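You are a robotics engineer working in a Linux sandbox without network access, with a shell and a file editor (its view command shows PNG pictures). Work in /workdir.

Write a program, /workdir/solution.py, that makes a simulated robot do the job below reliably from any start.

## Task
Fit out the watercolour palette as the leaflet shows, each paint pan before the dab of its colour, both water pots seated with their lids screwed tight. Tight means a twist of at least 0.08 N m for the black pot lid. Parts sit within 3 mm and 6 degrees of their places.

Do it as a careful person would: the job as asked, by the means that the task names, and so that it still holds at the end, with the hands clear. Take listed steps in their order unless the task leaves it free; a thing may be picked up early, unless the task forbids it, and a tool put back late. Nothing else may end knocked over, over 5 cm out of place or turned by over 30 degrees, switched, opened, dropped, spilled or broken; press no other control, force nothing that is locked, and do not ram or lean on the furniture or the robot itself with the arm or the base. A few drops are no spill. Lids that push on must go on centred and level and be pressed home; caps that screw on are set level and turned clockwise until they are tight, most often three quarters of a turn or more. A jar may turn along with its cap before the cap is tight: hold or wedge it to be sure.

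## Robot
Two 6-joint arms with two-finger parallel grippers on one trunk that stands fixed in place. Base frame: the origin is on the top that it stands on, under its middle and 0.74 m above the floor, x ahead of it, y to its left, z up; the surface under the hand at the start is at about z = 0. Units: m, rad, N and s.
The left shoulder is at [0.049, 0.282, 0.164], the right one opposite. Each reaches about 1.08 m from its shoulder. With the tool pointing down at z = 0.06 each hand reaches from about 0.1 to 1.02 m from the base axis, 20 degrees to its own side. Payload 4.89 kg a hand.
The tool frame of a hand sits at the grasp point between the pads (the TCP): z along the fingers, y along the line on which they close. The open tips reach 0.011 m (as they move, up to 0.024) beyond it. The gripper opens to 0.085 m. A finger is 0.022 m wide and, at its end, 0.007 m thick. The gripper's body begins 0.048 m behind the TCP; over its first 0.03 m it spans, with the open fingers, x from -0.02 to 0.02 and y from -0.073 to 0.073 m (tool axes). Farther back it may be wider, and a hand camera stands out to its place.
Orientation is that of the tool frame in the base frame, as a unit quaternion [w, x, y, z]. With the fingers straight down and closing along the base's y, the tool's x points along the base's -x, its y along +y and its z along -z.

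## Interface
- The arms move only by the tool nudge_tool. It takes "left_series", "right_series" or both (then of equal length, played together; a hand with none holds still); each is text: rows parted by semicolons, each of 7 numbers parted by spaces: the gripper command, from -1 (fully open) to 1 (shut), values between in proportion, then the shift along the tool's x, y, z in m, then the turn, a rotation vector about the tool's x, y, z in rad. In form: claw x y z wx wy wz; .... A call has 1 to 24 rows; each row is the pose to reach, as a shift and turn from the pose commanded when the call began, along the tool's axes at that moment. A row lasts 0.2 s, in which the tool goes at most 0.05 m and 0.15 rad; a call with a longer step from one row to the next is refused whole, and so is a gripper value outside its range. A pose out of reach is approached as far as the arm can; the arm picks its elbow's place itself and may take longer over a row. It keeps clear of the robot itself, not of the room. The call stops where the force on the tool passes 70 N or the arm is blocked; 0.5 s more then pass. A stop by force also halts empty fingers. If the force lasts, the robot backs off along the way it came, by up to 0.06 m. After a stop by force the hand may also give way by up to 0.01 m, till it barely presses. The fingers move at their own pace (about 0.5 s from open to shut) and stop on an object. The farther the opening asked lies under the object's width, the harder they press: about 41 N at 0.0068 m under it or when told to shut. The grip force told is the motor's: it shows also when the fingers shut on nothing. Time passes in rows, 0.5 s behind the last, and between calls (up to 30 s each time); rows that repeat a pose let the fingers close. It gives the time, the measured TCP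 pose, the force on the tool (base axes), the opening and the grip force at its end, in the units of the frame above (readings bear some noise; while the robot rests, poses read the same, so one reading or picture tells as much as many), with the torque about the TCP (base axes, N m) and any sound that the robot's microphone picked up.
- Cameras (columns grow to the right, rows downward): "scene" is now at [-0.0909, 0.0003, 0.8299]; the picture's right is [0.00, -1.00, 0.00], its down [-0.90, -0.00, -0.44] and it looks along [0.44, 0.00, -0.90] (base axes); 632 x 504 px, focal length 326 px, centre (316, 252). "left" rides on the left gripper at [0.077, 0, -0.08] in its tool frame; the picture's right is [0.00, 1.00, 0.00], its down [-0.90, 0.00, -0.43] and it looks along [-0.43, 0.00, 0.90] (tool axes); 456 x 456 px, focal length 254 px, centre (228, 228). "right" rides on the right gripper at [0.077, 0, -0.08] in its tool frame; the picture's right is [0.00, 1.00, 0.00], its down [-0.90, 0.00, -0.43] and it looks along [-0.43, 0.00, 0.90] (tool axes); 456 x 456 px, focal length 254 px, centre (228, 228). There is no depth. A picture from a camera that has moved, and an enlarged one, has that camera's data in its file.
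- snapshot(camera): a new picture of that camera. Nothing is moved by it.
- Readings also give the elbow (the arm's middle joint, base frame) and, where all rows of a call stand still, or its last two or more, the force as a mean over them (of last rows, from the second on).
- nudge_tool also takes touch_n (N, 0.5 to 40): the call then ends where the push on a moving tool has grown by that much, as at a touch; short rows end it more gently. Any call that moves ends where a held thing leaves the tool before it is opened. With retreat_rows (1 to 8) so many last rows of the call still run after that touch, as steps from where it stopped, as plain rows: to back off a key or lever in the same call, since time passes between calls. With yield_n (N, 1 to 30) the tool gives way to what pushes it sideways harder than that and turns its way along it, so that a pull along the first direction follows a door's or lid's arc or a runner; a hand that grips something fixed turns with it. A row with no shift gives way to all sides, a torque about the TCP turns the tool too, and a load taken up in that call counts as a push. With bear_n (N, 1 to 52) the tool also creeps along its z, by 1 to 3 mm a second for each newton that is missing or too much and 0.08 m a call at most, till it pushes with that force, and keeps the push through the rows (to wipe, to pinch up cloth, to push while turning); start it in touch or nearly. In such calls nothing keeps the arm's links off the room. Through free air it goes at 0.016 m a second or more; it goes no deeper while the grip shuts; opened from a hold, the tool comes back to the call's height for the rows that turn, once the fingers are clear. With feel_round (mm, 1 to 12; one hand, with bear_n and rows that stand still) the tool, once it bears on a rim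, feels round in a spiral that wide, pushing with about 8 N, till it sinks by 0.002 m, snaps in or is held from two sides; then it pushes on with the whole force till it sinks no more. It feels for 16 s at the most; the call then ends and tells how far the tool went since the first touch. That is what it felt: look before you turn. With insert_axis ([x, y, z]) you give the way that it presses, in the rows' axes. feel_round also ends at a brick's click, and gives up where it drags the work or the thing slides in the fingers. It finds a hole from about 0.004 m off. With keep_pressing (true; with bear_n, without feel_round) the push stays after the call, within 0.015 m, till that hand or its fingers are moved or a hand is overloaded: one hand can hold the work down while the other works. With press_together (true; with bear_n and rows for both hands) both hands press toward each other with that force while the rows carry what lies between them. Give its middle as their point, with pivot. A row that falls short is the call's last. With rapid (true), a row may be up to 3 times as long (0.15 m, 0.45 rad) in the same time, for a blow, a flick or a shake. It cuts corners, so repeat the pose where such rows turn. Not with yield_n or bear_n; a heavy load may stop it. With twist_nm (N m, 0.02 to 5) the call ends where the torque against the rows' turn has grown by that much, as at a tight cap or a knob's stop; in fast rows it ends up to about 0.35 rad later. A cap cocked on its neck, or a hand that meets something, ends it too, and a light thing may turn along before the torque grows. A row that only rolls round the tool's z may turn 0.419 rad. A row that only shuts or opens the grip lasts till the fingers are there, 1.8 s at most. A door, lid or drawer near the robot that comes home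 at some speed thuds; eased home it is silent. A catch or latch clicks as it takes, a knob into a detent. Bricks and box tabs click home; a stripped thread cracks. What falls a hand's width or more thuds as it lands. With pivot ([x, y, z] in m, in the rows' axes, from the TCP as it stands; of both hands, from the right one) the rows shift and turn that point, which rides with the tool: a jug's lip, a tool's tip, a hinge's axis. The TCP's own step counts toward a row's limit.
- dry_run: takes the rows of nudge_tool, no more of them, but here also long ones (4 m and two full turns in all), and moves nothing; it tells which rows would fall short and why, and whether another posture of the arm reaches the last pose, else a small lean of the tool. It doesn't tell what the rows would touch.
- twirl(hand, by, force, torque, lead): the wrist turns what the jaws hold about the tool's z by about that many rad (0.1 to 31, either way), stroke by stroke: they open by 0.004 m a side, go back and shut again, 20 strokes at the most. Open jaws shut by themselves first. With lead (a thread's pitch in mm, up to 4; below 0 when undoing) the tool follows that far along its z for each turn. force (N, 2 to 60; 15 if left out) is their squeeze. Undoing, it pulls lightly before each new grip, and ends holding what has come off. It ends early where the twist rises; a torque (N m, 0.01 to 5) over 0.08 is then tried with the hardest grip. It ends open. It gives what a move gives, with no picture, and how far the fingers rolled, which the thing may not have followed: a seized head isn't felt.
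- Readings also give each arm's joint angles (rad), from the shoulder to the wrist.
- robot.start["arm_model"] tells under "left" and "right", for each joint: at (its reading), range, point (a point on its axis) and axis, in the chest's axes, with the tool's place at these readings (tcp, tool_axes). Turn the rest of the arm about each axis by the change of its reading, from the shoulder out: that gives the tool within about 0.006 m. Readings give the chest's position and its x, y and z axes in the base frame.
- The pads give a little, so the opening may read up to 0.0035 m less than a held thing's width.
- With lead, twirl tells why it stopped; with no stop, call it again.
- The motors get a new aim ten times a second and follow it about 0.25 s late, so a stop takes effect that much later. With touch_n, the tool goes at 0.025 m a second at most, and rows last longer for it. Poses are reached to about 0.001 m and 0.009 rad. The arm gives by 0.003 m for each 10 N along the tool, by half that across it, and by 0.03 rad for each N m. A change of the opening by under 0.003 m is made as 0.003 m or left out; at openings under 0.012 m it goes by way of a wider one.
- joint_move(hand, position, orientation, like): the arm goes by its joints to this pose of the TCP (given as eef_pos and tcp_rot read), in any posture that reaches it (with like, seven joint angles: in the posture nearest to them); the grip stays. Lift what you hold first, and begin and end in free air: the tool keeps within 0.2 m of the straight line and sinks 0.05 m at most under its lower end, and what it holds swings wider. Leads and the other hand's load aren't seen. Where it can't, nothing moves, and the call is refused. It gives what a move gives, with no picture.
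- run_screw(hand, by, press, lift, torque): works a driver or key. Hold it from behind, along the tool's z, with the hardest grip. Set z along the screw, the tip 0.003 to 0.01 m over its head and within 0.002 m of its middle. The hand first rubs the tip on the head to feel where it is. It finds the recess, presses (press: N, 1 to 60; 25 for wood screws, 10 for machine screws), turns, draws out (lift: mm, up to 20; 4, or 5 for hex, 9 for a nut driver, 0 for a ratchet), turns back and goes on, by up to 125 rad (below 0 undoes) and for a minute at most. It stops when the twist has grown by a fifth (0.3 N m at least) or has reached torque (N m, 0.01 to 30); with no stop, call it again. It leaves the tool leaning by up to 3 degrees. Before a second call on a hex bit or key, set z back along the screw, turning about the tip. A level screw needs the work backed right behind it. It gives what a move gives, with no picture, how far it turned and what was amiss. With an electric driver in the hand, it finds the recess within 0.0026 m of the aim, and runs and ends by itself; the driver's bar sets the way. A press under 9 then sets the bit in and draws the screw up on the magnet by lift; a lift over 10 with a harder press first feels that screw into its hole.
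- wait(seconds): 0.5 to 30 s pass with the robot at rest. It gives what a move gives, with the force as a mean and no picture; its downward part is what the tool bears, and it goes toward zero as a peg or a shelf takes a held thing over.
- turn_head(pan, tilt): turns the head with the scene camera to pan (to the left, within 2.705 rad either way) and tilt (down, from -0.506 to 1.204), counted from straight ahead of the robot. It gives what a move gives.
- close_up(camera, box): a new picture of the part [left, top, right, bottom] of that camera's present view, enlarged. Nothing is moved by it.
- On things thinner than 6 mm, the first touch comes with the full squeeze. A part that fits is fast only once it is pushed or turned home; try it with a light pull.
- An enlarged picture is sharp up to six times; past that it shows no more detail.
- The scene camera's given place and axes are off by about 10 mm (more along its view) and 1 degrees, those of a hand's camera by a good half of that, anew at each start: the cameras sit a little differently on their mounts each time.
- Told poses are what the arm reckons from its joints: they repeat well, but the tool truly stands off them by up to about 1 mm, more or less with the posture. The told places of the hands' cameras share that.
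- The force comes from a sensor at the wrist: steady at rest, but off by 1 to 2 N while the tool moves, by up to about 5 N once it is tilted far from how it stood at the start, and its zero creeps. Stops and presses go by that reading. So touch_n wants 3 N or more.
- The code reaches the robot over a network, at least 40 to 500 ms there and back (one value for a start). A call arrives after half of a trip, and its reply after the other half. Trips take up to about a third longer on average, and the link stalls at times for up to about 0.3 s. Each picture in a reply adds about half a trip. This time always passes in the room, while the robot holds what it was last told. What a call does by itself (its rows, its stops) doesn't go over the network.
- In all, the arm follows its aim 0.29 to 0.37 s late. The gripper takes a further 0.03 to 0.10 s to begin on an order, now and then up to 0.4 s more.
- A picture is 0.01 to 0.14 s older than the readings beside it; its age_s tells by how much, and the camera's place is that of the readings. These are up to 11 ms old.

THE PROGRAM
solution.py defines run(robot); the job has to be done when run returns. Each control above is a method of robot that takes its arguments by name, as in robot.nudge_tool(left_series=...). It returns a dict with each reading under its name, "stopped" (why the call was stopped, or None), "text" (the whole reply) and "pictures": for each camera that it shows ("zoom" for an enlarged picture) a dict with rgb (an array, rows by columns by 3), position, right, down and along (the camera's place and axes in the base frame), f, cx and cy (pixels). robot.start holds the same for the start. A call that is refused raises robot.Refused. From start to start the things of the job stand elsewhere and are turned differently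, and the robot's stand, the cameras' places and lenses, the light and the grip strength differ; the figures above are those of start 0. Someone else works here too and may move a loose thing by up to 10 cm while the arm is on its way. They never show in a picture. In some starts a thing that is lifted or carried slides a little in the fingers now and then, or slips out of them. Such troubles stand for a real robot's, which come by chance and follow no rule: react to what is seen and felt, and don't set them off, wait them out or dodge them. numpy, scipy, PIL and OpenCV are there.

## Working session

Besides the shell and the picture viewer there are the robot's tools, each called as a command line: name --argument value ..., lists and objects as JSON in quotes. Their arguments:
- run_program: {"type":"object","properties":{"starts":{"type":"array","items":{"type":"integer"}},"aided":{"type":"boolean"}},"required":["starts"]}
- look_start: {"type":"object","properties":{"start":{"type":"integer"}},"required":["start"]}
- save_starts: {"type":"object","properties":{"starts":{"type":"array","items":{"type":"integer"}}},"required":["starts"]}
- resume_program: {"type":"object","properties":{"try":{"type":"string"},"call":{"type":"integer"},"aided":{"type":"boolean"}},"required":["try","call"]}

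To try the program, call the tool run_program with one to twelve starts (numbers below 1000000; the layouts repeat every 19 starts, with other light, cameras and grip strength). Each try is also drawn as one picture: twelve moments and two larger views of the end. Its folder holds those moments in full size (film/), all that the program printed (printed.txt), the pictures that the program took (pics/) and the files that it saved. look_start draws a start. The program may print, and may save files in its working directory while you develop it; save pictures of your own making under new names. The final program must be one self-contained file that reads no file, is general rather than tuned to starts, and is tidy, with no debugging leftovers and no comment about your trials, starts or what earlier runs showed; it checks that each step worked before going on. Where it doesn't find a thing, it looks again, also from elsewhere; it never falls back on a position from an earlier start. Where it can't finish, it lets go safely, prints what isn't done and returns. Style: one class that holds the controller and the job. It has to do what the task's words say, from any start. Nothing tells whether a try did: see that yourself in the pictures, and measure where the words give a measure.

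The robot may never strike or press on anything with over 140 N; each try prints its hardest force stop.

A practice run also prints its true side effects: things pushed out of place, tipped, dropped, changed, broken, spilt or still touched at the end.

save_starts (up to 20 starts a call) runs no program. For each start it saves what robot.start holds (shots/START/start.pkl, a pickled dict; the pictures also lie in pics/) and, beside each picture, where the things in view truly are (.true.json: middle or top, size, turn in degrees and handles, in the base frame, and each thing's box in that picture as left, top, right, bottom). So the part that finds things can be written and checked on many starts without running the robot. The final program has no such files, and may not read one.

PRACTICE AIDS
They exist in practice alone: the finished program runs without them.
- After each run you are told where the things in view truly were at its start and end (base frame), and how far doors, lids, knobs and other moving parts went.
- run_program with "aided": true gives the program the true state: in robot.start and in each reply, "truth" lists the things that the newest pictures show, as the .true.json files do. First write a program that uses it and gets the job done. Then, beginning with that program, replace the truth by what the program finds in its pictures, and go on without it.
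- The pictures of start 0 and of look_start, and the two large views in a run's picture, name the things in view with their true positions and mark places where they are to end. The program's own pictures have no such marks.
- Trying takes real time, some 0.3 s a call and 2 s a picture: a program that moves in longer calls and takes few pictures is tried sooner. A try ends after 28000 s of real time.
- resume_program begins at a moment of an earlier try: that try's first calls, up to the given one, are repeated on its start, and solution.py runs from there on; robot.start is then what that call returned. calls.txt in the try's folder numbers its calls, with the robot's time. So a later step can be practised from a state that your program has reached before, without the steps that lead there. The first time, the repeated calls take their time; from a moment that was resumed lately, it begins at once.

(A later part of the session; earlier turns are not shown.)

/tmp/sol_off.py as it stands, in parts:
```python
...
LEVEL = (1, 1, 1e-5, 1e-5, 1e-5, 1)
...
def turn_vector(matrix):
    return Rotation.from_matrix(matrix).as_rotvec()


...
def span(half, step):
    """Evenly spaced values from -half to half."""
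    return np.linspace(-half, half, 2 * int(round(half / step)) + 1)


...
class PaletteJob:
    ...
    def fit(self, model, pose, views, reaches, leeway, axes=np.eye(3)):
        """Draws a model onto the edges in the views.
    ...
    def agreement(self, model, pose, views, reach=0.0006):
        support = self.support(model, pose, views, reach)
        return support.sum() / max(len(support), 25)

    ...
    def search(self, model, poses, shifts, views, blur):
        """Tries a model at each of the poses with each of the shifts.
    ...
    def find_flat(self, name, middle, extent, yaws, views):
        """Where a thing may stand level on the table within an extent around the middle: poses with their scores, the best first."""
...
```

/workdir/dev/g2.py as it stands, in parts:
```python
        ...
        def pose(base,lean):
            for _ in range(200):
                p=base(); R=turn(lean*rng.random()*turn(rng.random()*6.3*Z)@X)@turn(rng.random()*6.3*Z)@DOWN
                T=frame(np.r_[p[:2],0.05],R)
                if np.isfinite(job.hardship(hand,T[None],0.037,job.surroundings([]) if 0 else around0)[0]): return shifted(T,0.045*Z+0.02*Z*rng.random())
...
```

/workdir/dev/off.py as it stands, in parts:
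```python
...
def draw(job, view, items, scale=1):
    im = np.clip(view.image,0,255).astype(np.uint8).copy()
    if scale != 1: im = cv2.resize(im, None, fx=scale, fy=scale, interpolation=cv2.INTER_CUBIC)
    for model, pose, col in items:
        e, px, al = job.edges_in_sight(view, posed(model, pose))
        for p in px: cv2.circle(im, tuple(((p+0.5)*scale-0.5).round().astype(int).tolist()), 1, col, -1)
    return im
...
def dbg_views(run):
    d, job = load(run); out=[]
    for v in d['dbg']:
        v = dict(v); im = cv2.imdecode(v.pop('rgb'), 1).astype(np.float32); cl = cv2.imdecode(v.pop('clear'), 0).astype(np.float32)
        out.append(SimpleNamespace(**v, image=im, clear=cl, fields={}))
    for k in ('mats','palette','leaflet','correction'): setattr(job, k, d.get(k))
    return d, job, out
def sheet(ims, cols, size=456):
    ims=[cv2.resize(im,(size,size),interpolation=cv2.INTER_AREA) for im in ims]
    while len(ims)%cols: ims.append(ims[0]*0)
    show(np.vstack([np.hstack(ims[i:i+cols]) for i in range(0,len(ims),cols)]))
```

```bash
cd /workdir && grep -E "FAILED|STOP|SOUND|STOCK|NONE|confirm|STAGE|cpu" runs/027_start137/log.txt | cut -c1-200 | head -60; echo; grep -nE "brush" runs/027_start127/log.txt | cut -c1-220 | head -60; cat dev/x2.py
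```

```text
   67 #65 STOCK [ 0.38 -0.34  0.01] r0.22 views 3 cpu 102 gone [] new 7 ['brush@[ 287 -345   13] tilt 0 ag 0.79 ev 0.26', 'dish@[ 502 -420   19] tilt 2 ag 0.75 ev 0.24', 'dish@[ 353 -380   19] tilt 0 
  112 #89 STOCK [0.35 0.29 0.01] r0.22 views 3 cpu 2 gone [] new 12 ['pan@[193 376  13] tilt 21 ag 0.84 ev 0.31'] missing {'pot': np.int64(2), 'lid': np.int64(1), 'dish': np.int64(2), 'brush': np.int6
  503 #368 PLAN paint pan 11 try 1 pan@[193 376  13] tilt 21 left cost 2.77 w 0.021 lean 39/50 STAGE [0.35 0.35 0.02] tilt 0
  602 #446   go FAILED right [ 0.6  -0.31  0.13] [-0.52 -0.04 -0.85]
  610 #460 STOCK [ 0.48 -0.31  0.01] r0.06 views 3 cpu 11 gone ['pot@[ 485 -315   28] tilt 1'] new 1 ['pot@[ 487 -314   28] tilt 1 ag 0.91 ev 0.37'] missing {'pot': np.int64(1), 'lid': np.int64(1), 'd
  636 #483 STOCK [0.35 0.29 0.01] r0.20 views 3 cpu 76 gone [] new 0 [] missing {'pot': np.int64(1), 'lid': np.int64(1), 'dish': np.int64(2), 'brush': np.int64(2)}
  680 #505 STOCK [0.35 0.29 0.01] r0.22 views 3 cpu 91 gone [] new 0 [] missing {'pot': np.int64(1), 'lid': np.int64(1), 'dish': np.int64(2), 'brush': np.int64(2)}
  724 #528 STOCK [ 0.35 -0.34  0.01] r0.22 views 3 cpu 5 gone ['brush@[ 287 -345   13] tilt 0', 'dish@[ 502 -420   19] tilt 2', 'dish@[ 353 -380   19] tilt 0', 'brush@[ 235 -330   10] tilt 0', 'lid@[ 
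 1094 #797 STOCK [ 0.32 -0.02  0.01] r0.18 views 3 cpu 1 gone [] new 0 [] missing {}

151:  917 #575 PLAN red brush try 1 brush@[ 217 -333   23] tilt 0 right cost 0.13 w 0.012 lean 14/14 
158:  950 #597 PLAN blue brush try 1 brush@[ 267 -347   23] tilt 0 right cost 0.13 w 0.012 lean 14/14 
163:  984 #616 PLAN blue brush try 2 brush@[ 267 -348   22] tilt 1 right cost 0.09 w 0.012 lean 14/14 
167:  995 #625 PLAN blue brush try 3 brush@[ 267 -348   22] tilt 1 right cost 0.09 w 0.012 lean 14/14 
171: 1005 #634 PLAN blue brush try 4 brush@[ 267 -348   22] tilt 1 right cost 0.13 w 0.012 lean 14/20 STAGE [ 0.36 -0.35  0.04] tilt 17
175: 1023 #646 PLAN blue brush try 5 brush@[ 359 -351   14] tilt 0 right cost 0.25 w 0.012 lean 0/0 


# ---- dev instrumentation
import functools as _ft, traceback as _tb
np.set_printoptions(suppress=True, precision=2, linewidth=220)
_S = SimpleNamespace(views=[], sup=[], depth=0, cpu=_time.process_time())
def _log(job, text):
    print(f"{job.reading['t']:5.0f} #{len(job.robot.log)} {' ' * _S.depth}{text}", file=_S.file, flush=True)
def _keep(job, tag, items):
    for view in _S.views:
        im = np.clip(view.image, 0, 255).astype(np.uint8)
        job.robot.views.append(dict(tag=tag, call=view.call, items=items, rgb=cv2.imencode('.png', im)[1], clear=cv2.imencode('.png', view.clear.astype(np.uint8))[1],
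                                    **{k: v for k, v in vars(view).items() if k not in ('image', 'fields', 'clear', 'call')}))
    _S.views = []
def _wrap(name):
    def deco(f):
        orig = getattr(PaletteJob, name)
        setattr(PaletteJob, name, lambda self, *a, **k: f(self, _ft.partial(orig, self), *a, **k))
    return deco
def _d(a, b, axes=np.eye(3)):
    return f"d{(a - b)[:3, 3] @ axes * 1000} r{np.degrees(turn_vector(a[:3, :3] @ b[:3, :3].T) @ axes).round(1)}"
def _p(part):
    return f"{part.kind}@{(part.pose[:3, 3] * 1000).round().astype(int)} tilt {np.degrees(angle_between(part.pose[:3, 2], Z)):.0f}"
@_wrap('photo')
def _(job, f, *a, **k):
    v = f(*a, **k); v.call = len(job.robot.log); _S.views.append(v); return v
@_wrap('support')
def _(job, f, *a, **k):
    s = f(*a, **k); _S.sup.append((s.sum() / max(len(s), 25), len(s))); return s
@_wrap('find_palette')
def _(job, f, v):
    r = f(v); _log(job, f"find_palette {r[1]:.2f}"); return r
@_wrap('calibrate')
def _(job, f, hand):
    r = f(hand); _log(job, f"calibrate {hand} {len(r)}"); _keep(job, 'cal', [('palette', job.palette)]); return r
@_wrap('take_stock')
def _(job, f, views, middle, radius, kinds):
    before = list(job.parts); t = _time.process_time(); f(views, middle, radius, kinds)
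    new = [p for p in job.parts if all(p is not q for q in before)]; gone = [q for q in before if all(p is not q for p in job.parts)]
    _log(job, f"STOCK {middle} r{radius:.2f} views {len(views)} cpu {_time.process_time() - t:.0f} gone {[_p(p) for p in gone]} new {len(new)} " +
         str([f'{_p(p)} ag {p.agreement:.2f} ev {p.evidence:.2f}' for p in new if len(new) < 5 or p.agreement < 0.8 or p.pose[2, 2] < 0.97]) + f" missing {job.missing()}")
    _keep(job, 'stock', [(p.kind, p.pose) for p in job.parts])
@_wrap('confirm')
def _(job, f, part, views):
    _S.sup = []; p0 = part.pose; slot = job.slot_of(part); f(part, views)
    if _S.sup and (_S.sup[-1][0] < 0.75 or gap(p0, part.pose)[0] > 0.002): _log(job, f"confirm {_p(part)} {slot and slot.name} ag {_S.sup[-1][0]:.2f} n {_S.sup[-1][1]} {_d(part.pose, p0)}")
@_wrap('fill_slots')
def _(job, f):
    f(); _log(job, f"ROUND tries {[s.tries for s in job.slots]}"); print('tries', [s.tries for s in job.slots])
@_wrap('plan')
def _(job, f, part, slot):
    t = _time.process_time(); m = f(part, slot)
    lean = lambda T: np.degrees(angle_between(-T[:3, 2], Z))
    _log(job, f"PLAN {slot.name} try {slot.tries} {_p(part)} " + (f"{m.hand} cost {m.cost:.2f} w {m.width} lean {lean(part.pose @ m.grip):.0f}/{lean(m.goal @ m.grip):.0f} " + ('' if m.slot else f'STAGE {m.goal[:3, 3]} tilt {np.degrees(angle_between(m.goal[:3, 2], Z)):.0f}') if m else 'NONE') + (f" cpu {_time.process_time() - t:.1f}" if _time.process_time() - t > 1 else ''))
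    return m
@_wrap('look_again')
def _(job, f, hand, part):
    _S.sup = []; p0 = part.pose; r = f(hand, part)
    _log(job, f"  again {'' if r else 'FAILED '}ag {max(s[0] for s in _S.sup):.2f} {_d(part.pose, p0)}"); _keep(job, 'again', [(part.kind, part.pose)]); return r
@_wrap('look_in_hand')
def _(job, f):
    _S.sup = []; g0 = job.load.grip; r = f()
    _log(job, f"  held {'' if r else 'FAILED '}ag {np.array([s[0] for s in _S.sup])} {_d(inverse(job.load.grip), inverse(g0))}")
    _keep(job, 'held', [(job.load.part.kind, _S.views[-1].tool @ inverse(job.load.grip))]); return r
@_wrap('follow_palette')
def _(job, f, hand, views):
    _S.sup = []; p0 = job.palette; r = f(hand, views)
    _log(job, f"  palette {'' if r else 'FAILED '}ag {np.array([q[0] for q in _S.sup[1:3]])} n {_S.sup[0][1]} {_d(job.palette, p0)}")
    if len(views) == 1: _keep(job, 'palette', [('pockets', job.palette)])
    return r
@_wrap('press_in')
def _(job, f, hand, tool, *a):
    f0 = np.array(job.reading[hand + '_force']); n = len(job.robot.log); r = f(hand, tool, *a)
    _log(job, f"  press {'' if r else 'FAILED '}{_d(job.measured(hand), tool)} F {np.array(job.reading[hand + '_force']) - f0} calls {len(job.robot.log) - n}"); return r
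@_wrap('play')
def _(job, f, hand, poses, opening=None, **k):
    p0 = job.measured(hand); t0 = job.reading['t']; r = f(hand, poses, opening, **k)
    if 'insert_axis' in k: _log(job, f"  {'FEEL' if 'feel_round' in k else 'push'} {job.reading['t'] - t0:.1f}s {_d(job.measured(hand), p0)} " + str([l for l in job.reading['text'].split(chr(10)) if 'first touch' in l]))
    if r and 'as much as was asked' not in r and 'it sank' not in r and 'torque grew' not in r: _log(job, f"  STOP {r[:150]}")
    extra = [l for l in job.reading['text'].split('\n') if 'sound' in l or 'heard' in l]
    if extra: _log(job, f"  SOUND {extra}")
    return r
@_wrap('go')
def _(job, f, hand, goal, *a):
    r = f(hand, goal, *a)
    if not r: _log(job, f"  go FAILED {hand} {goal[:3, 3]} {goal[:3, 2]}")
    return r
@_wrap('pick')
def _(job, f, *a):
    r = f(*a)
    if not r: _log(job, f"  pick FAILED")
    return r
@_wrap('holds')
def _(job, f, hand, width):
    r = f(hand, width)
    if not r: _log(job, f"  holds FAILED {width} {job.reading[hand + '_gripper_width']} at {job.measured(hand)[:3, 3] * 1000}")
    return r
@_wrap('tighten')
def _(job, f, hand, zero):
    n = len(job.robot.log); r = f(hand, zero)
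    _log(job, f"  tighten {r} zero {zero} {[q[hand + '_ft_torque'][2] for _, _, q in job.robot.log[n - 1:]]}"); return r
@_wrap('screw')
def _(job, f, lid, slot):
    n = len(job.robot.log); r = f(lid, slot)
    _log(job, f"  screw {'' if r else 'FAILED '}" + str([(round(q['right_eef_pos'][2] * 1000, 1), q['right_force'], q['right_ft_torque'][2]) for _, kw, q in job.robot.log[n:] if 'bear_n' in kw])); return r

def run(robot):
    rec = _Rec(robot)
    if len(rec.start.get('pictures', {})) < 3:
        rec.start = dict(robot.wait(seconds=0.5)); rec.start['pictures'] = {c: robot.snapshot(camera=c)['pictures'][c] for c in ('left', 'right', 'scene')}
    job = PaletteJob(rec); _S.file = open('log.txt', 'w')
    try:
        job.work()
        job.finish()
    except Exception:
        print(_tb.format_exc())
    finally:
        print('cpu', round(_time.process_time() - _S.cpu))
        rec.save(mats=job.mats, palette=job.palette, leaflet=job.leaflet, correction=job.correction, slots=job.slots, parts=job.parts, cradles=job.cradles)
```

```bash
cd /workdir && export OMP_NUM_THREADS=1 OPENBLAS_NUM_THREADS=1 && sed -n 1,12p runs/027_start137/log.txt | cut -c1-600; sed -n 150,185p runs/027_start127/log.txt | cut -c1-220; cat dev/v.py; python dev/v.py runs/027_start137 3 600 65 528; 
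```

```text
    7 #5 find_palette 0.90
   29 #22 calibrate left 4
   54 #44 calibrate right 4
   67 #65 STOCK [ 0.38 -0.34  0.01] r0.22 views 3 cpu 102 gone [] new 7 ['brush@[ 287 -345   13] tilt 0 ag 0.79 ev 0.26', 'dish@[ 502 -420   19] tilt 2 ag 0.75 ev 0.24', 'dish@[ 353 -380   19] tilt 0 ag 0.76 ev 0.24', 'brush@[ 235 -330   10] tilt 0 ag 0.72 ev 0.21', 'pot@[ 485 -315   28] tilt 1 ag 0.70 ev 0.20', 'lid@[ 407 -279   17] tilt 4 ag 0.77 ev 0.19'] missing {'pan': 12, 'pot': np.int64(2), 'lid': np.int64(1), 'dish': np.int64(2), 'brush': np.int64(2)}
  112 #89 STOCK [0.35 0.29 0.01] r0.22 views 3 cpu 2 gone [] new 12 ['pan@[193 376  13] tilt 21 ag 0.84 ev 0.31'] missing {'pot': np.int64(2), 'lid': np.int64(1), 'dish': np.int64(2), 'brush': np.int64(2)}
  112 #89 PLAN paint pan 1 try 1 pan@[311 193  17] tilt 1 left cost 0.93 w 0.032 lean 1/0 
  120 #93   again ag 0.94 d[ 0.71  0.21 -0.51] r[-0.2  0.   0.2]
  128 #101   held ag [0.8  0.8  0.8  0.8  0.68 0.65] d[-0.   -0.89  0.85] r[ 0.1 -0.2 -0.3]
  128 #102   palette ag [0.71 0.71] n 382 d[ 1.51 -0.86  0.  ] r[0.  0.  0.1]
  136 #106   push 1.7s d[ 0.1  0.  -3.3] r[0. 0. 0.] []
  137 #107   press d[-0.87 -0.12 -0.89] r[ 0.1 -0.1  0. ] F [-4.5  0.4  7. ] calls 5
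  141 #111   again ag 0.98 d[ 1.28  0.08 -0.46] r[ 0.8  0.  -0.1]
  917 #575   screw [(67.3, [-1.5, -0.4, 3.4], 0.0), (66.6, [-1.2, -3.7, 4.4], 0.02), (65.3, [-1.4, -0.7, 3.4], 0.0), (64.2, [0.0, -1.0, 1.0], -0.08)]
  917 #575 PLAN red brush try 1 brush@[ 217 -333   23] tilt 0 right cost 0.13 w 0.012 lean 14/14 
  923 #579   again ag 0.97 d[-0.43 -0.31 -0.26] r[-0.  -0.  -0.1]
  939 #588   held ag [0.71 0.82 0.77 0.76 0.87 0.79] d[ 0.    0.16 -1.64] r[-0.  -0.1  0.4]
  939 #589   palette ag [0.87 0.87] n 95 d[0.19 0.51 0.  ] r[0. 0. 0.]
  946 #592   press d[-0.19  0.74  0.09] r[-0.2 -0.1 -0.2] F [-0.2 -0.4  0.7] calls 3
  950 #596   again ag 0.97 d[-0.08  0.76 -0.31] r[ 0. -0.  0.]
  950 #597   palette ag [0.86 0.86] n 153 d[0.06 0.1  0.  ] r[ 0.  0. -0.]
  950 #597 PLAN blue brush try 1 brush@[ 267 -347   23] tilt 0 right cost 0.13 w 0.012 lean 14/14 
  960 #602   again ag 0.98 d[-0.05 -0.44 -0.19] r[ 0.9  0.  -0.2]
  976 #611   held ag [0.87 0.87 0.87 0.87 0.87 0.87] d[-0.02  0.08 -1.83] r[-0.   1.4  0.1]
  976 #612   palette ag [0.7 0.7] n 37 d[-3.26  0.12  0.  ] r[0.  0.  0.1]
  982 #615   press FAILED d[ 0.24 -0.36  6.99] r[ 0.1 -0.  -0. ] F [ 1.4 -0.5 -0.6] calls 3
  984 #616 PLAN blue brush try 2 brush@[ 267 -348   22] tilt 1 right cost 0.09 w 0.012 lean 14/14 
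  987 #620   held ag [0.84 0.77 0.79 0.84 0.84 0.79] d[-0.02 -0.05 -0.37] r[-0.   0.7 -0.1]
  987 #621   palette ag [] n 26 d[0. 0. 0.] r[0. 0. 0.]
  993 #624   press FAILED d[ 1.01 -0.42  4.17] r[-0.1 -0.7 -0.2] F [ 1.3 -0.3 -0.3] calls 3
  995 #625 PLAN blue brush try 3 brush@[ 267 -348   22] tilt 1 right cost 0.09 w 0.012 lean 14/14 
  998 #629   held ag [0.83 0.8  0.82 0.83 0.81 0.82] d[-0.01  0.01 -0.17] r[-0.   0.5 -0. ]
  998 #630   palette ag [0.85 0.84] n 30 d[ 2.82 -0.28  0.  ] r[ 0.   0.  -0.1]
 1004 #633   press FAILED d[-0.28 -0.2   7.04] r[ 0.  -0.2 -0.1] F [ 0.4 -0.9 -0.4] calls 3
 1005 #634 PLAN blue brush try 4 brush@[ 267 -348   22] tilt 1 right cost 0.13 w 0.012 lean 14/20 STAGE [ 0.36 -0.35  0.04] tilt 17
 1011 #638   held ag [0.82 0.82 0.82 0.82 0.83 0.82] d[-0.02  0.17  2.03] r[ 0.  -3.7  0.1]
 1018 #641   press d[ 0.27 -0.05 -2.77] r[-0.2  0.2  0.2] F [ 0.5 -0.6  0. ] calls 3
 1023 #646   again ag 0.96 d[-3.33  0.09 -0.61] r[-0.   0.1  0.9]
 1023 #646 PLAN blue brush try 5 brush@[ 359 -351   14] tilt 0 right cost 0.25 w 0.012 lean 0/0 
 1028 #650   again ag 0.96 d[0.65 0.28 0.14] r[-0.   0.5  0.1]
 1040 #658   held ag [0.82 0.82 0.81 0.86 0.86 0.86] d[-0.    0.08 -0.99] r[ 0.   1.9 -0. ]
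 1040 #659   palette ag [0.81 0.74] n 78 d[ 0.06 -0.04  0.  ] r[ 0.  0. -0.]
 1046 #662   press d[-0.07  0.23  0.1 ] r[ 0.1 -0.2  0.2] F [ 0.7 -0.4 -0.4] calls 3
 1051 #666   again ag 0.98 d[ 0.19 -0.18 -0.06] r[-1.2  0.1 -0.1]
 1051 #667   palette ag [0.76 0.71] n 135 d[-0.31 -0.25  0.  ] r[0.  0.  0.1]
 1051 #667 PLAN mixing dish 1 try 1 dish@[ 441 -461   18] tilt 0 right cost 0.65 w 0.05 lean 0/0 
 1058 #671   again ag 0.81 d[0.51 0.36 0.01] r[ 0.3  0.3 -0. ]
 1070 #679   held ag [0.54 0.61 0.61 0.64 0.65 0.65] d[ 0.01 -0.04  0.9 ] r[-0.1 -0.2  0. ]
 1070 #680   palette ag [0.92 0.92] n 82 d[0.18 0.2  0.  ] r[ 0.   0.  -0.2]
# usage: v.py run cols size [call numbers or tags]
exec(open('/workdir/dev/off.py').read())
d, job, vs = dbg_views(sys.argv[1]); sel=sys.argv[4:]
ims=[]
for v in vs:
    if not sel or str(v.call) in sel or v.tag in sel:
        im = draw(job, v, [(job.models[k][::2], p, (0,255,0)) for k,p in v.items or []])
        im[(v.clear<0.5)&((np.indices(v.clear.shape).sum(0)%8)==0)] = (255,0,255)
        cv2.putText(im, f'{v.call} {v.tag}', (5,20), 0, 0.7, (255,255,0), 2); ims.append(im)
sheet(ims, int(sys.argv[2]), int(sys.argv[3]))
```

View /tmp/v.png

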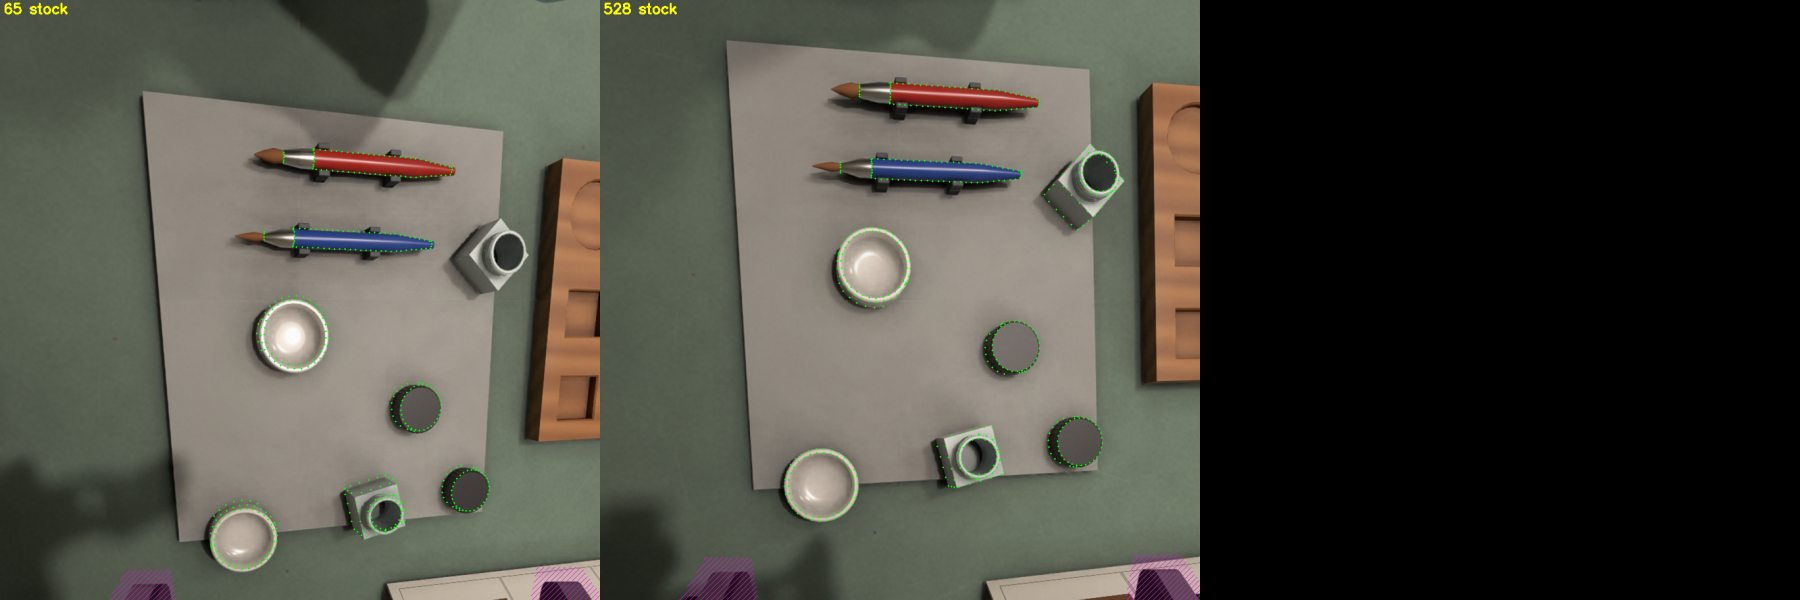

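```bash
cd /workdir && export OMP_NUM_THREADS=1 OPENBLAS_NUM_THREADS=1 && cat dev/off.py && cat > /tmp/t.py <<'E'
exec(open('/workdir/dev/off.py').read())
d, job, vs = dbg_views('runs/027_start137')
print([(v.call,v.tag) for v in vs if v.tag=='stock'])
views=[v for v in vs if v.tag=='stock'][:3]
for v in views:
    raw=v.told@job.correction['right']
    print((v.pose-raw)[:3,3]*1000, np.degrees(turn_vector(v.pose[:3,:3]@raw[:3,:3].T)))
print(job.mats['right'])
ims=[draw(job,v,[(job.models['mat'],job.mats['right'],(0,255,0))]+[(job.models[k][::2], p, (0,255,0)) for k,p in v.items or []]) for v in views]
sheet(ims,3,620)
E
python /tmp/t.py
```

```text
"""offline helpers: build the class from src, load recorded runs"""
import glob, json, pickle, os, sys, time
import numpy as np, cv2
from PIL import Image
np.set_printoptions(suppress=True, precision=4, linewidth=200)
_src = ''.join(open(f).read() for f in sorted(glob.glob('/workdir/src/*.py')))
open('/tmp/sol_off.py','w').write(_src)
exec(compile(_src, '/tmp/sol_off.py', 'exec'), globals())
class Fake:
    class Refused(Exception): pass
    def __init__(s, start): s.start = start
def load(run):
    d = pickle.load(open(f'{run}/rec.pkl','rb'))
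    job = PaletteJob(Fake(d['start']))
    return d, job
def pic(path):
    j = json.load(open(path.replace('.png','.json')))
    j['rgb'] = np.array(Image.open(path).convert('RGB'))
    return j
def draw(job, view, items, scale=1):
    im = np.clip(view.image,0,255).astype(np.uint8).copy()
    if scale != 1: im = cv2.resize(im, None, fx=scale, fy=scale, interpolation=cv2.INTER_CUBIC)
    for model, pose, col in items:
        e, px, al = job.edges_in_sight(view, posed(model, pose))
        for p in px: cv2.circle(im, tuple(((p+0.5)*scale-0.5).round().astype(int).tolist()), 1, col, -1)
    return im
def show(im, path='/tmp/v.png'):
    Image.fromarray(im).save(path)
RUNS = {s: (glob.glob(f'/workdir/runs/010_start{s}') or glob.glob(f'/workdir/runs/009_start{s}') or glob.glob(f'/workdir/runs/008_start{s}'))[0] for s in range(19)}
def truth_of(d):
    out = []
    for r in [d['start']] + [r for _,_,r in d['log'] if isinstance(r, dict)]:
        for t in r.get('truth', []):
            if ('board' in t['name'] or 'leaflet' in t['name']): continue
            if not any(o['name']==t['name'] and np.linalg.norm(np.subtract(o['centre'], t['centre']))<0.01 for o in out): out.append(t)
    return out
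def survey(s):
    d, job = load(RUNS[s])
    job.palette, job.mats, job.leaflet, job.correction = d['palette'], d['mats'], d['leaflet'], d['correction']
    views = {}
    for hand in SIDE:
        views[hand] = []
        for v in d['views'][hand]:
            v = dict(v); im = cv2.imdecode(v.pop('rgb'), 1).astype(np.float32)
            n = im.shape[0]//2
            def jj(a, b, ax):
                g = np.median((a.take(-3, ax)+1)/(b.take(2, ax)+1)); m=(1+g)/2
                return np.concatenate([a/m, b*g/m], ax).astype(np.float32)
            im = jj(jj(im[:n,:n], im[:n,n:], 1), jj(im[n:,:n], im[n:,n:], 1), 0)
            view = SimpleNamespace(**v, image=im, fields={}, clear=np.ones(im.shape[:2], np.float32))
            views[hand].append(job.hide_fingers(view))
    return job, views, truth_of(d)
def dbg_views(run):
    d, job = load(run); out=[]
    for v in d['dbg']:
        v = dict(v); im = cv2.imdecode(v.pop('rgb'), 1).astype(np.float32); cl = cv2.imdecode(v.pop('clear'), 0).astype(np.float32)
        out.append(SimpleNamespace(**v, image=im, clear=cl, fields={}))
    for k in ('mats','palette','leaflet','correction'): setattr(job, k, d.get(k))
    return d, job, out
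def sheet(ims, cols, size=456):
    ims=[cv2.resize(im,(size,size),interpolation=cv2.INTER_AREA) for im in ims]
    while len(ims)%cols: ims.append(ims[0]*0)
    show(np.vstack([np.hstack(ims[i:i+cols]) for i in range(0,len(ims),cols)]))
[(51, 'stock'), (58, 'stock'), (65, 'stock'), (74, 'stock'), (82, 'stock'), (89, 'stock'), (446, 'stock'), (453, 'stock'), (460, 'stock'), (469, 'stock'), (476, 'stock'), (483, 'stock'), (490, 'stock'), (497, 'stock'), (505, 'stock'), (514, 'stock'), (521, 'stock'), (528, 'stock'), (782, 'stock'), (790, 'stock'), (797, 'stock')]
[-1.6879 -0.0009  0.0005] [-0.     -0.     -0.0151]
[-2.5321 -0.1161  0.0007] [-0.     -0.     -0.0234]
[ 0.469  -0.1005  0.0007] [0.     0.     0.0134]
[[ 0.9997 -0.0234  0.      0.354 ]
 [ 0.0234  0.9997  0.     -0.3405]
 [-0.     -0.      1.      0.009 ]
 [ 0.      0.      0.      1.    ]]
```

View /tmp/v.png

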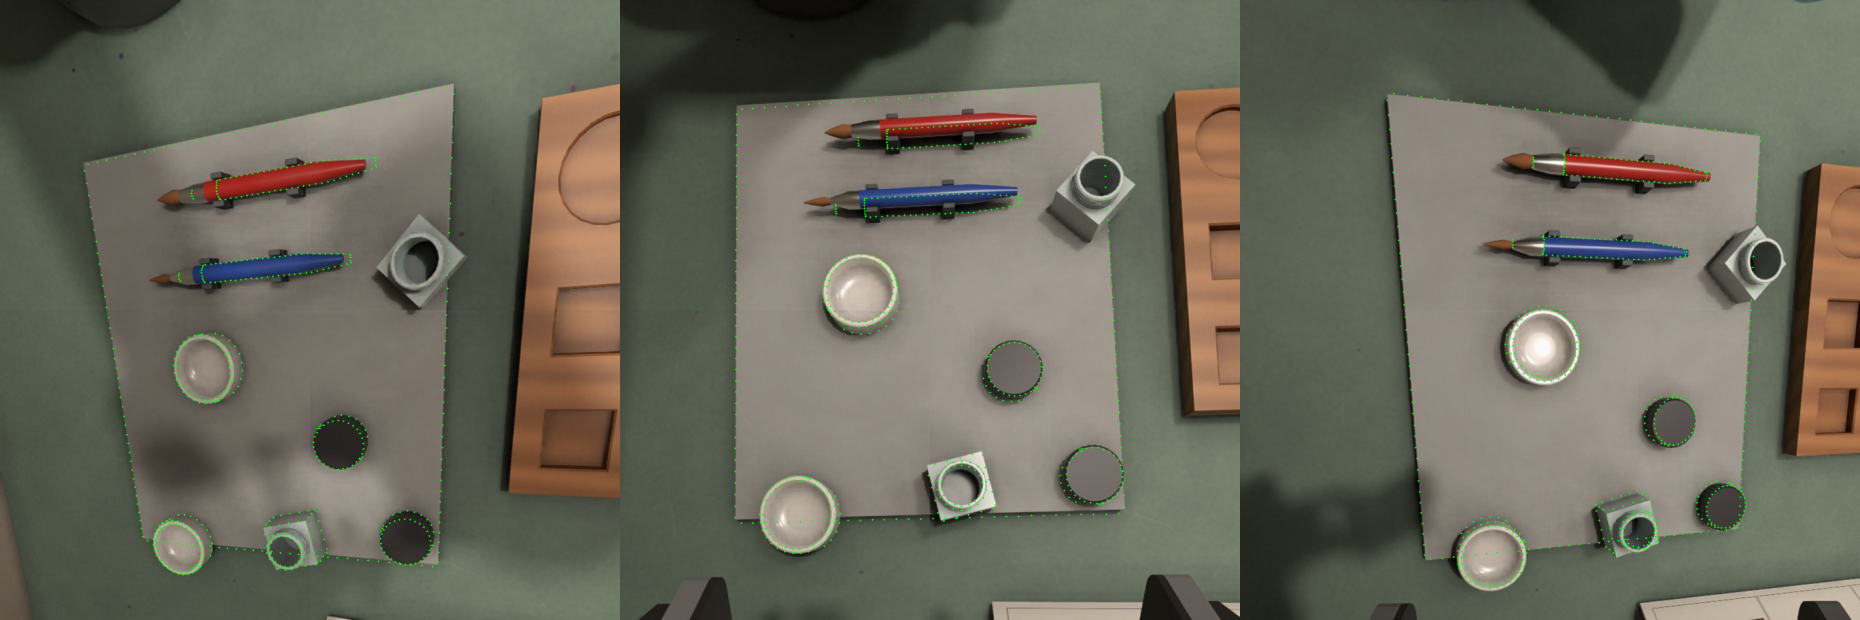

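```bash
cd /workdir && export OMP_NUM_THREADS=1 OPENBLAS_NUM_THREADS=1 && cat > /tmp/t.py <<'E'
exec(open('/workdir/dev/off.py').read())
for run in sorted(glob.glob('runs/027_*'))+sorted(glob.glob('runs/026_*')):
    d, job, vs = dbg_views(run)
    st=[v for v in vs if v.tag=='stock']
    for hand,views in (('right',st[:3]),('left',st[3:6])):
        if any(v.camera!=hand for v in views): continue
        used=[]
        for v in views:
            raw=v.told@job.correction[hand]
            used.append(((v.pose-raw)[:2,3]*1000).round(1)); v.pose=raw
        M=job.models['mat']
        mat=job.fit(M,job.mats[hand],views,(0.008,0.005,0.003,0.002,0.001),LEVEL)
        out=[]
        for v in views:
            q=job.fit(M,mat,[v],(0.003,0.002,0.0015,0.001),LEVEL)
            out.append(f"{((mat-q)[:2,3]*1000).round(1)} {job.agreement(M,q,[v],0.001):.2f}")
        print(run[5:],hand[0],'used',*used,'| now',*out, ((mat-job.mats[hand])[:2,3]*1000).round(1))
E
python /tmp/t.py
```

```text
027_start125 r used [0.3 0.2] [0.2 0.1] [-0.6 -0.2] | now [0.1 0.2] 0.87 [ 0.1 -0. ] 0.92 [-0.7 -0.2] 0.87 [-0.1 -0. ]
027_start125 l used [ 0.4 -0.8] [0.3 0.1] [-1.   0.4] | now [ 0.1 -1. ] 0.85 [ 0. -0.] 0.85 [-1.3  0.2] 0.86 [-0.3 -0.2]
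027_start127 r used [-0.2 -0.1] [-0.   0.2] [ 0.3 -0. ] | now [-0.1 -0. ] 0.85 [0.1 0.2] 0.81 [ 0.2 -0. ] 0.79 [0.1 0. ]
027_start127 l used [-0.1 -0.5] [-0.1  0.2] [-0.   0.2] | now [-0.  -0.6] 0.89 [-0.   0.2] 0.92 [0.  0.2] 0.90 [ 0. -0.]
027_start130 r used [-0.3  0.1] [ 0.1 -0. ] [ 0.1 -0. ] | now [-0.2  0.1] 0.86 [ 0.1 -0.1] 0.88 [ 0.1 -0. ] 0.89 [ 0. -0.]
027_start130 l used [-0.1 -0.2] [0.3 0.1] [-0.2  0.1] | now [-0.  -0.2] 0.86 [0.4 0.1] 0.91 [-0.2  0.1] 0.90 [0. 0.]
027_start131 r used [-0.2  0.1] [0.1 0.1] [ 0.2 -0.1] | now [-0.1  0.1] 0.87 [0.2 0.1] 0.90 [ 0.3 -0.1] 0.91 [ 0.1 -0. ]
027_start131 l used [0.2 0. ] [-0.3 -0.1] [-0.  -0.1] | now [0.4 0. ] 0.87 [-0.3  0.1] 0.84 [ 0.1 -0. ] 0.85 [0. 0.]
027_start132 r used [-0.1  0.1] [ 0.2 -0.1] [-0.1  0.1] | now [-0.2  0. ] 0.94 [ 0.2 -0.1] 0.96 [-0.   0.1] 0.95 [-0. -0.]
027_start132 l used [-0.2  0.1] [ 0.  -0.1] [ 0.  -0.1] | now [-0.1  0.1] 0.82 [ 0. -0.] 0.84 [ 0.1 -0.1] 0.84 [ 0. -0.]
027_start133 r used [-0.4 -0. ] [0.1 0.2] [ 0.5 -0.1] | now [-0.6 -0.1] 0.85 [0.  0.2] 0.88 [ 0.4 -0.1] 0.87 [-0.1  0. ]
027_start133 l used [-0.1 -0.1] [-0.  -0.2] [0.1 0.3] | now [-0.1 -0.1] 0.86 [-0.  -0.2] 0.86 [0.1 0.3] 0.89 [-0. -0.]
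027_start134 r used [0.2 0.2] [ 0.1 -0.1] [-0.1 -0. ] | now [0.1 0.2] 0.84 [ 0.  -0.1] 0.87 [-0.1 -0. ] 0.87 [-0.  0.]
027_start134 l used [-0.2 -0.1] [ 0.2 -0.2] [0.1 0.2] | now [-0.4 -0.1] 0.80 [ 0.1 -0.2] 0.80 [0.  0.2] 0.84 [-0.1 -0. ]
027_start135 r used [-0.  -0.1] [-0.1  0. ] [-0.   0.1] | now [ 0.1 -0.1] 0.94 [-0.1 -0. ] 0.92 [0.1 0.1] 0.90 [0.1 0. ]
027_start135 l used [-0.1  0. ] [ 0.1 -0.5] [0.1 0.1] | now [-0.3  0. ] 0.85 [ 0.1 -0.4] 0.89 [0.  0.1] 0.87 [-0.1 -0. ]
027_start136 r used [-0.2  0. ] [0.1 0.1] [ 0.  -0.1] | now [-0.1  0.1] 0.85 [0.1 0.1] 0.85 [ 0.  -0.1] 0.85 [-0.  0.]
027_start136 l used [ 0.1 -0. ] [-0.  0.] [-0.1 -0.1] | now [ 0.1 -0. ] 0.89 [-0.   0.1] 0.88 [-0.1 -0.1] 0.87 [-0.  0.]
027_start137 r used [-1.7 -0. ] [-2.5 -0.1] [ 0.5 -0.1] | now [-0.2  0. ] 0.86 [0.1 0. ] 0.89 [-0.1 -0.1] 0.82 [ 0. -0.]
027_start137 l used [-0.3  0.2] [ 0.1 -0.1] [ 0.3 -0.1] | now [-0.5  0.2] 0.85 [-0.  -0.1] 0.83 [ 0.2 -0. ] 0.84 [-0.1  0.1]
026_start120 r used [-0.3 -0.3] [0.3 0.1] [-0.2  0.1] | now [-0.2 -0.2] 0.89 [0.3 0.2] 0.93 [-0.2  0.1] 0.92 [-0.  0.]
026_start120 l used [-0.2  0. ] [0.2 0.1] [-0.1 -0.3] | now [-0.1  0.1] 0.88 [0.3 0.3] 0.88 [-0.  -0.2] 0.88 [0.  0.1]
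026_start121 r used [-0.2  0. ] [0.1 0.2] [ 0.  -0.2] | now [-0.2  0. ] 0.90 [0.2 0.2] 0.93 [ 0.  -0.2] 0.91 [0. 0.]
026_start121 l used [-0.2 -0.2] [0.2 0.1] [0.  0.2] | now [-0.2 -0.2] 0.85 [0.2 0.1] 0.85 [0.  0.2] 0.85 [-0.  0.]
026_start122 r used [-0.1  0. ] [0.1 0. ] [0.1 0. ] | now [-0.1  0. ] 0.93 [ 0.1 -0. ] 0.91 [0.1 0. ] 0.90 [0. 0.]
026_start122 l used [ 0.3 -0.3] [0.1 0. ] [-0.4  0.2] | now [ 0.2 -0.3] 0.88 [ 0.1 -0. ] 0.91 [-0.4  0.2] 0.91 [-0. -0.]
026_start123 r used [-1.   1.2] [ 0.1 -0. ] [ 0.6 -0.9] | now [-1.5  1.2] 0.92 [-0.2  0. ] 0.90 [ 0.3 -0.9] 0.91 [-0.3  0. ]
026_start123 l used [-0.5 -0.1] [ 0.1 -0. ] [0.4 0.2] | now [-0.5 -0.1] 0.90 [0.1 0. ] 0.86 [0.4 0.2] 0.89 [0. 0.]
026_start124 r used [-0.3  0. ] [ 0.3 -0. ] [ 0. -0.] | now [-0.2  0.1] 0.89 [ 0.3 -0. ] 0.92 [-0. -0.] 0.92 [-0.  0.]
026_start124 l used [ 0.1 -0.2] [0.2 0.1] [-0.4 -0.1] | now [ 0.  -0.2] 0.89 [0.2 0.2] 0.88 [-0.4 -0.1] 0.89 [-0.  0.]
026_start125 r used [0.2 0.3] [0.  0.1] [-0.4 -0.3] | now [0.2 0.3] 0.87 [0.  0.1] 0.91 [-0.4 -0.3] 0.88 [-0.  0.]
026_start125 l used [ 0.4 -0.7] [0.3 0.1] [-0.9  0.3] | now [ 0.1 -0.9] 0.85 [ 0.1 -0. ] 0.85 [-1.2  0.2] 0.86 [-0.2 -0.1]
026_start126 r used [ 0.  -0.1] [-0.3  0.1] [ 0.1 -0. ] | now [ 0.1 -0.1] 0.86 [-0.3  0.1] 0.89 [ 0.2 -0. ] 0.88 [0. 0.]
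026_start126 l used [-0.2 -0.1] [ 0.1 -0.2] [0.2 0.2] | now [-0.2 -0.2] 0.85 [ 0.1 -0.2] 0.85 [0.3 0.2] 0.86 [ 0.  -0.1]
026_start127 r used [-0.1  0.1] [-0.1  0.2] [ 0.2 -0. ] | now [-0.1  0. ] 0.84 [-0.  -0.1] 0.80 [ 0.2 -0.1] 0.78 [-1.2  0.2]
026_start127 l used [-0.1 -0.2] [-0.1 -0.1] [0.1 0.2] | now [-0.1 -0.2] 0.90 [-0.1 -0. ] 0.92 [0.2 0.2] 0.90 [-0.1  0.2]
026_start128 r used [-0.2  0. ] [0.1 0.1] [0.1 0.1] | now [-0.3 -0. ] 0.85 [ 0.1 -0.1] 0.80 [0.2 0.1] 0.82 [-0. -0.]
026_start128 l used [-0.1 -0.2] [ 0.  -0.1] [0.1 0.3] | now [-0.1 -0.2] 0.95 [ 0.  -0.2] 0.93 [0.  0.3] 0.95 [-0.  0.]
026_start129 r used [-0.  -0.1] [-0. -0.] [0.  0.1] | now [ 0.  -0.1] 0.91 [-0. -0.] 0.92 [-0.   0.1] 0.92 [ 0. -0.]
026_start129 l used [-0.2 -0.4] [ 0.2 -0.1] [0.2 0.5] | now [-0.4 -0.3] 0.89 [ 0.2 -0. ] 0.88 [0.1 0.5] 0.89 [-0.  0.]
```

```bash
cd /workdir && export OMP_NUM_THREADS=1 OPENBLAS_NUM_THREADS=1 && cat > /tmp/t.py <<'E'
exec(open('/workdir/dev/off.py').read())
d, job, vs = dbg_views('runs/027_start137')
views=[v for v in vs if v.tag=='stock'][:3]
for v in views: v.pose=v.told@job.correction['right']
M=job.models['mat']
for mid in ([0.38,-0.34,0.009],[0.377,-0.343,0.009],[0.383,-0.337,0.009],[0.36,-0.34,0.009]):
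    res=job.find_flat('mat',np.array(mid),(0.05,0.05),span(0.5,0.035),views)
    print([( (p[:2,3]*1000).round(1), round(s,2)) for p,s in res[:4]])
    mat=res[0][0]
    m2=job.fit(M,mat,views,(0.003,0.002,0.0015,0.001),LEVEL); print((m2[:2,3]*1000).round(1), job.agreement(M,m2,views,0.001))
    for v in views:
        q=job.fit(M,mat,[v],(0.003,0.002,0.0015,0.001),LEVEL); print('   ',(q[:2,3]*1000).round(1), job.agreement(M,q,[v],0.001))
E
python /tmp/t.py
```

```text
[(array([ 354. , -340.6]), np.float32(0.87)), (array([ 435.4, -338.7]), np.float32(0.65)), (array([ 384.5, -339.9]), np.float32(0.54)), (array([ 353.1, -301. ]), np.float32(0.51))]
[ 354.  -340.6] 0.85936743
    [ 354.2 -340.6] 0.863492
    [ 353.8 -340.6] 0.8934093
    [ 354.1 -340.5] 0.82326794
[(array([ 354. , -340.6]), np.float32(0.87)), (array([ 435.3, -338.7]), np.float32(0.65)), (array([ 383.2, -339.9]), np.float32(0.55)), (array([ 353.1, -301. ]), np.float32(0.51))]
[ 354.  -340.6] 0.85936713
    [ 354.2 -340.6] 0.86349356
    [ 353.8 -340.6] 0.89340883
    [ 354.1 -340.5] 0.82326865
[(array([ 354. , -340.6]), np.float32(0.87)), (array([ 444.4, -338.4]), np.float32(0.7)), (array([ 383.2, -339.9]), np.float32(0.55)), (array([ 353.1, -301. ]), np.float32(0.51))]
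[ 354.  -340.6] 0.85935736
    [ 354.2 -340.6] 0.8635146
    [ 353.8 -340.6] 0.89340883
    [ 354.1 -340.5] 0.82327324
[(array([ 383.2, -339.9]), np.float32(0.55)), (array([ 383.2, -339.9]), np.float32(0.55)), (array([ 327.8, -341.2]), np.float32(0.54)), (array([ 382.7, -300.5]), np.float32(0.31))]
[ 382.6 -339.9] 0.51625943
    [ 383.8 -339.9] 0.5207799
    [ 385.6 -339.8] 0.53237695
    [ 382.6 -339.8] 0.54659396
```

```bash
cd /workdir && python - <<'E'
import re,glob,numpy as np
rows=[]
for f in glob.glob('runs/02[567]_*/log.txt'):
    last=''
    for l in open(f):
        if 'PLAN' in l: last=' '.join(l.split()[3:5])
        m=re.search(r'palette ag \[(.*?)\] n (\d+) d\[(.*?)\]',l)
        if m:
            ag=[float(x) for x in m.group(1).split()]; d=np.array([float(x) for x in m.group(3).split()])
            rows.append((int(m.group(2)),max(ag or [0]),np.linalg.norm(d),f[5:17],last,l.split()[1]))
n=np.array([r[0] for r in rows]); dd=np.array([r[2] for r in rows])
for a,b in ((0,30),(30,45),(45,60),(60,80),(80,120),(120,200),(200,2000)):
    k=(n>=a)&(n<b); print(a,b,k.sum(),np.percentile(dd[k],[50,90,99,100]).round(1) if k.any() else '')
for r in sorted(rows):
    if r[0]<120 and r[2]>1.2: print(r)
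E
```

```text
0 30 19 [0. 0. 0. 0.]
30 45 13 [0.3 2.4 3.2 3.3]
45 60 22 [0.4 0.6 0.8 0.8]
60 80 31 [0.2 0.4 0.6 0.7]
80 120 95 [0.2 0.5 1.1 1.3]
120 200 224 [0.3 0.6 2.  2.3]
200 2000 902 [0.2 0.7 2.1 3.3]
(30, 0.85, np.float64(2.8338666164800346), '027_start127', 'blue brush', '#630')
(37, 0.7, np.float64(3.2622078413246447), '027_start127', 'blue brush', '#612')
(108, 0.95, np.float64(1.270944530654269), '027_start133', 'red brush', '#629')
```

```bash
cd /workdir && export OMP_NUM_THREADS=1 OPENBLAS_NUM_THREADS=1 && python dev/v.py runs/027_start127 4 456 612 621 630 659
```

```text
(no output)
```

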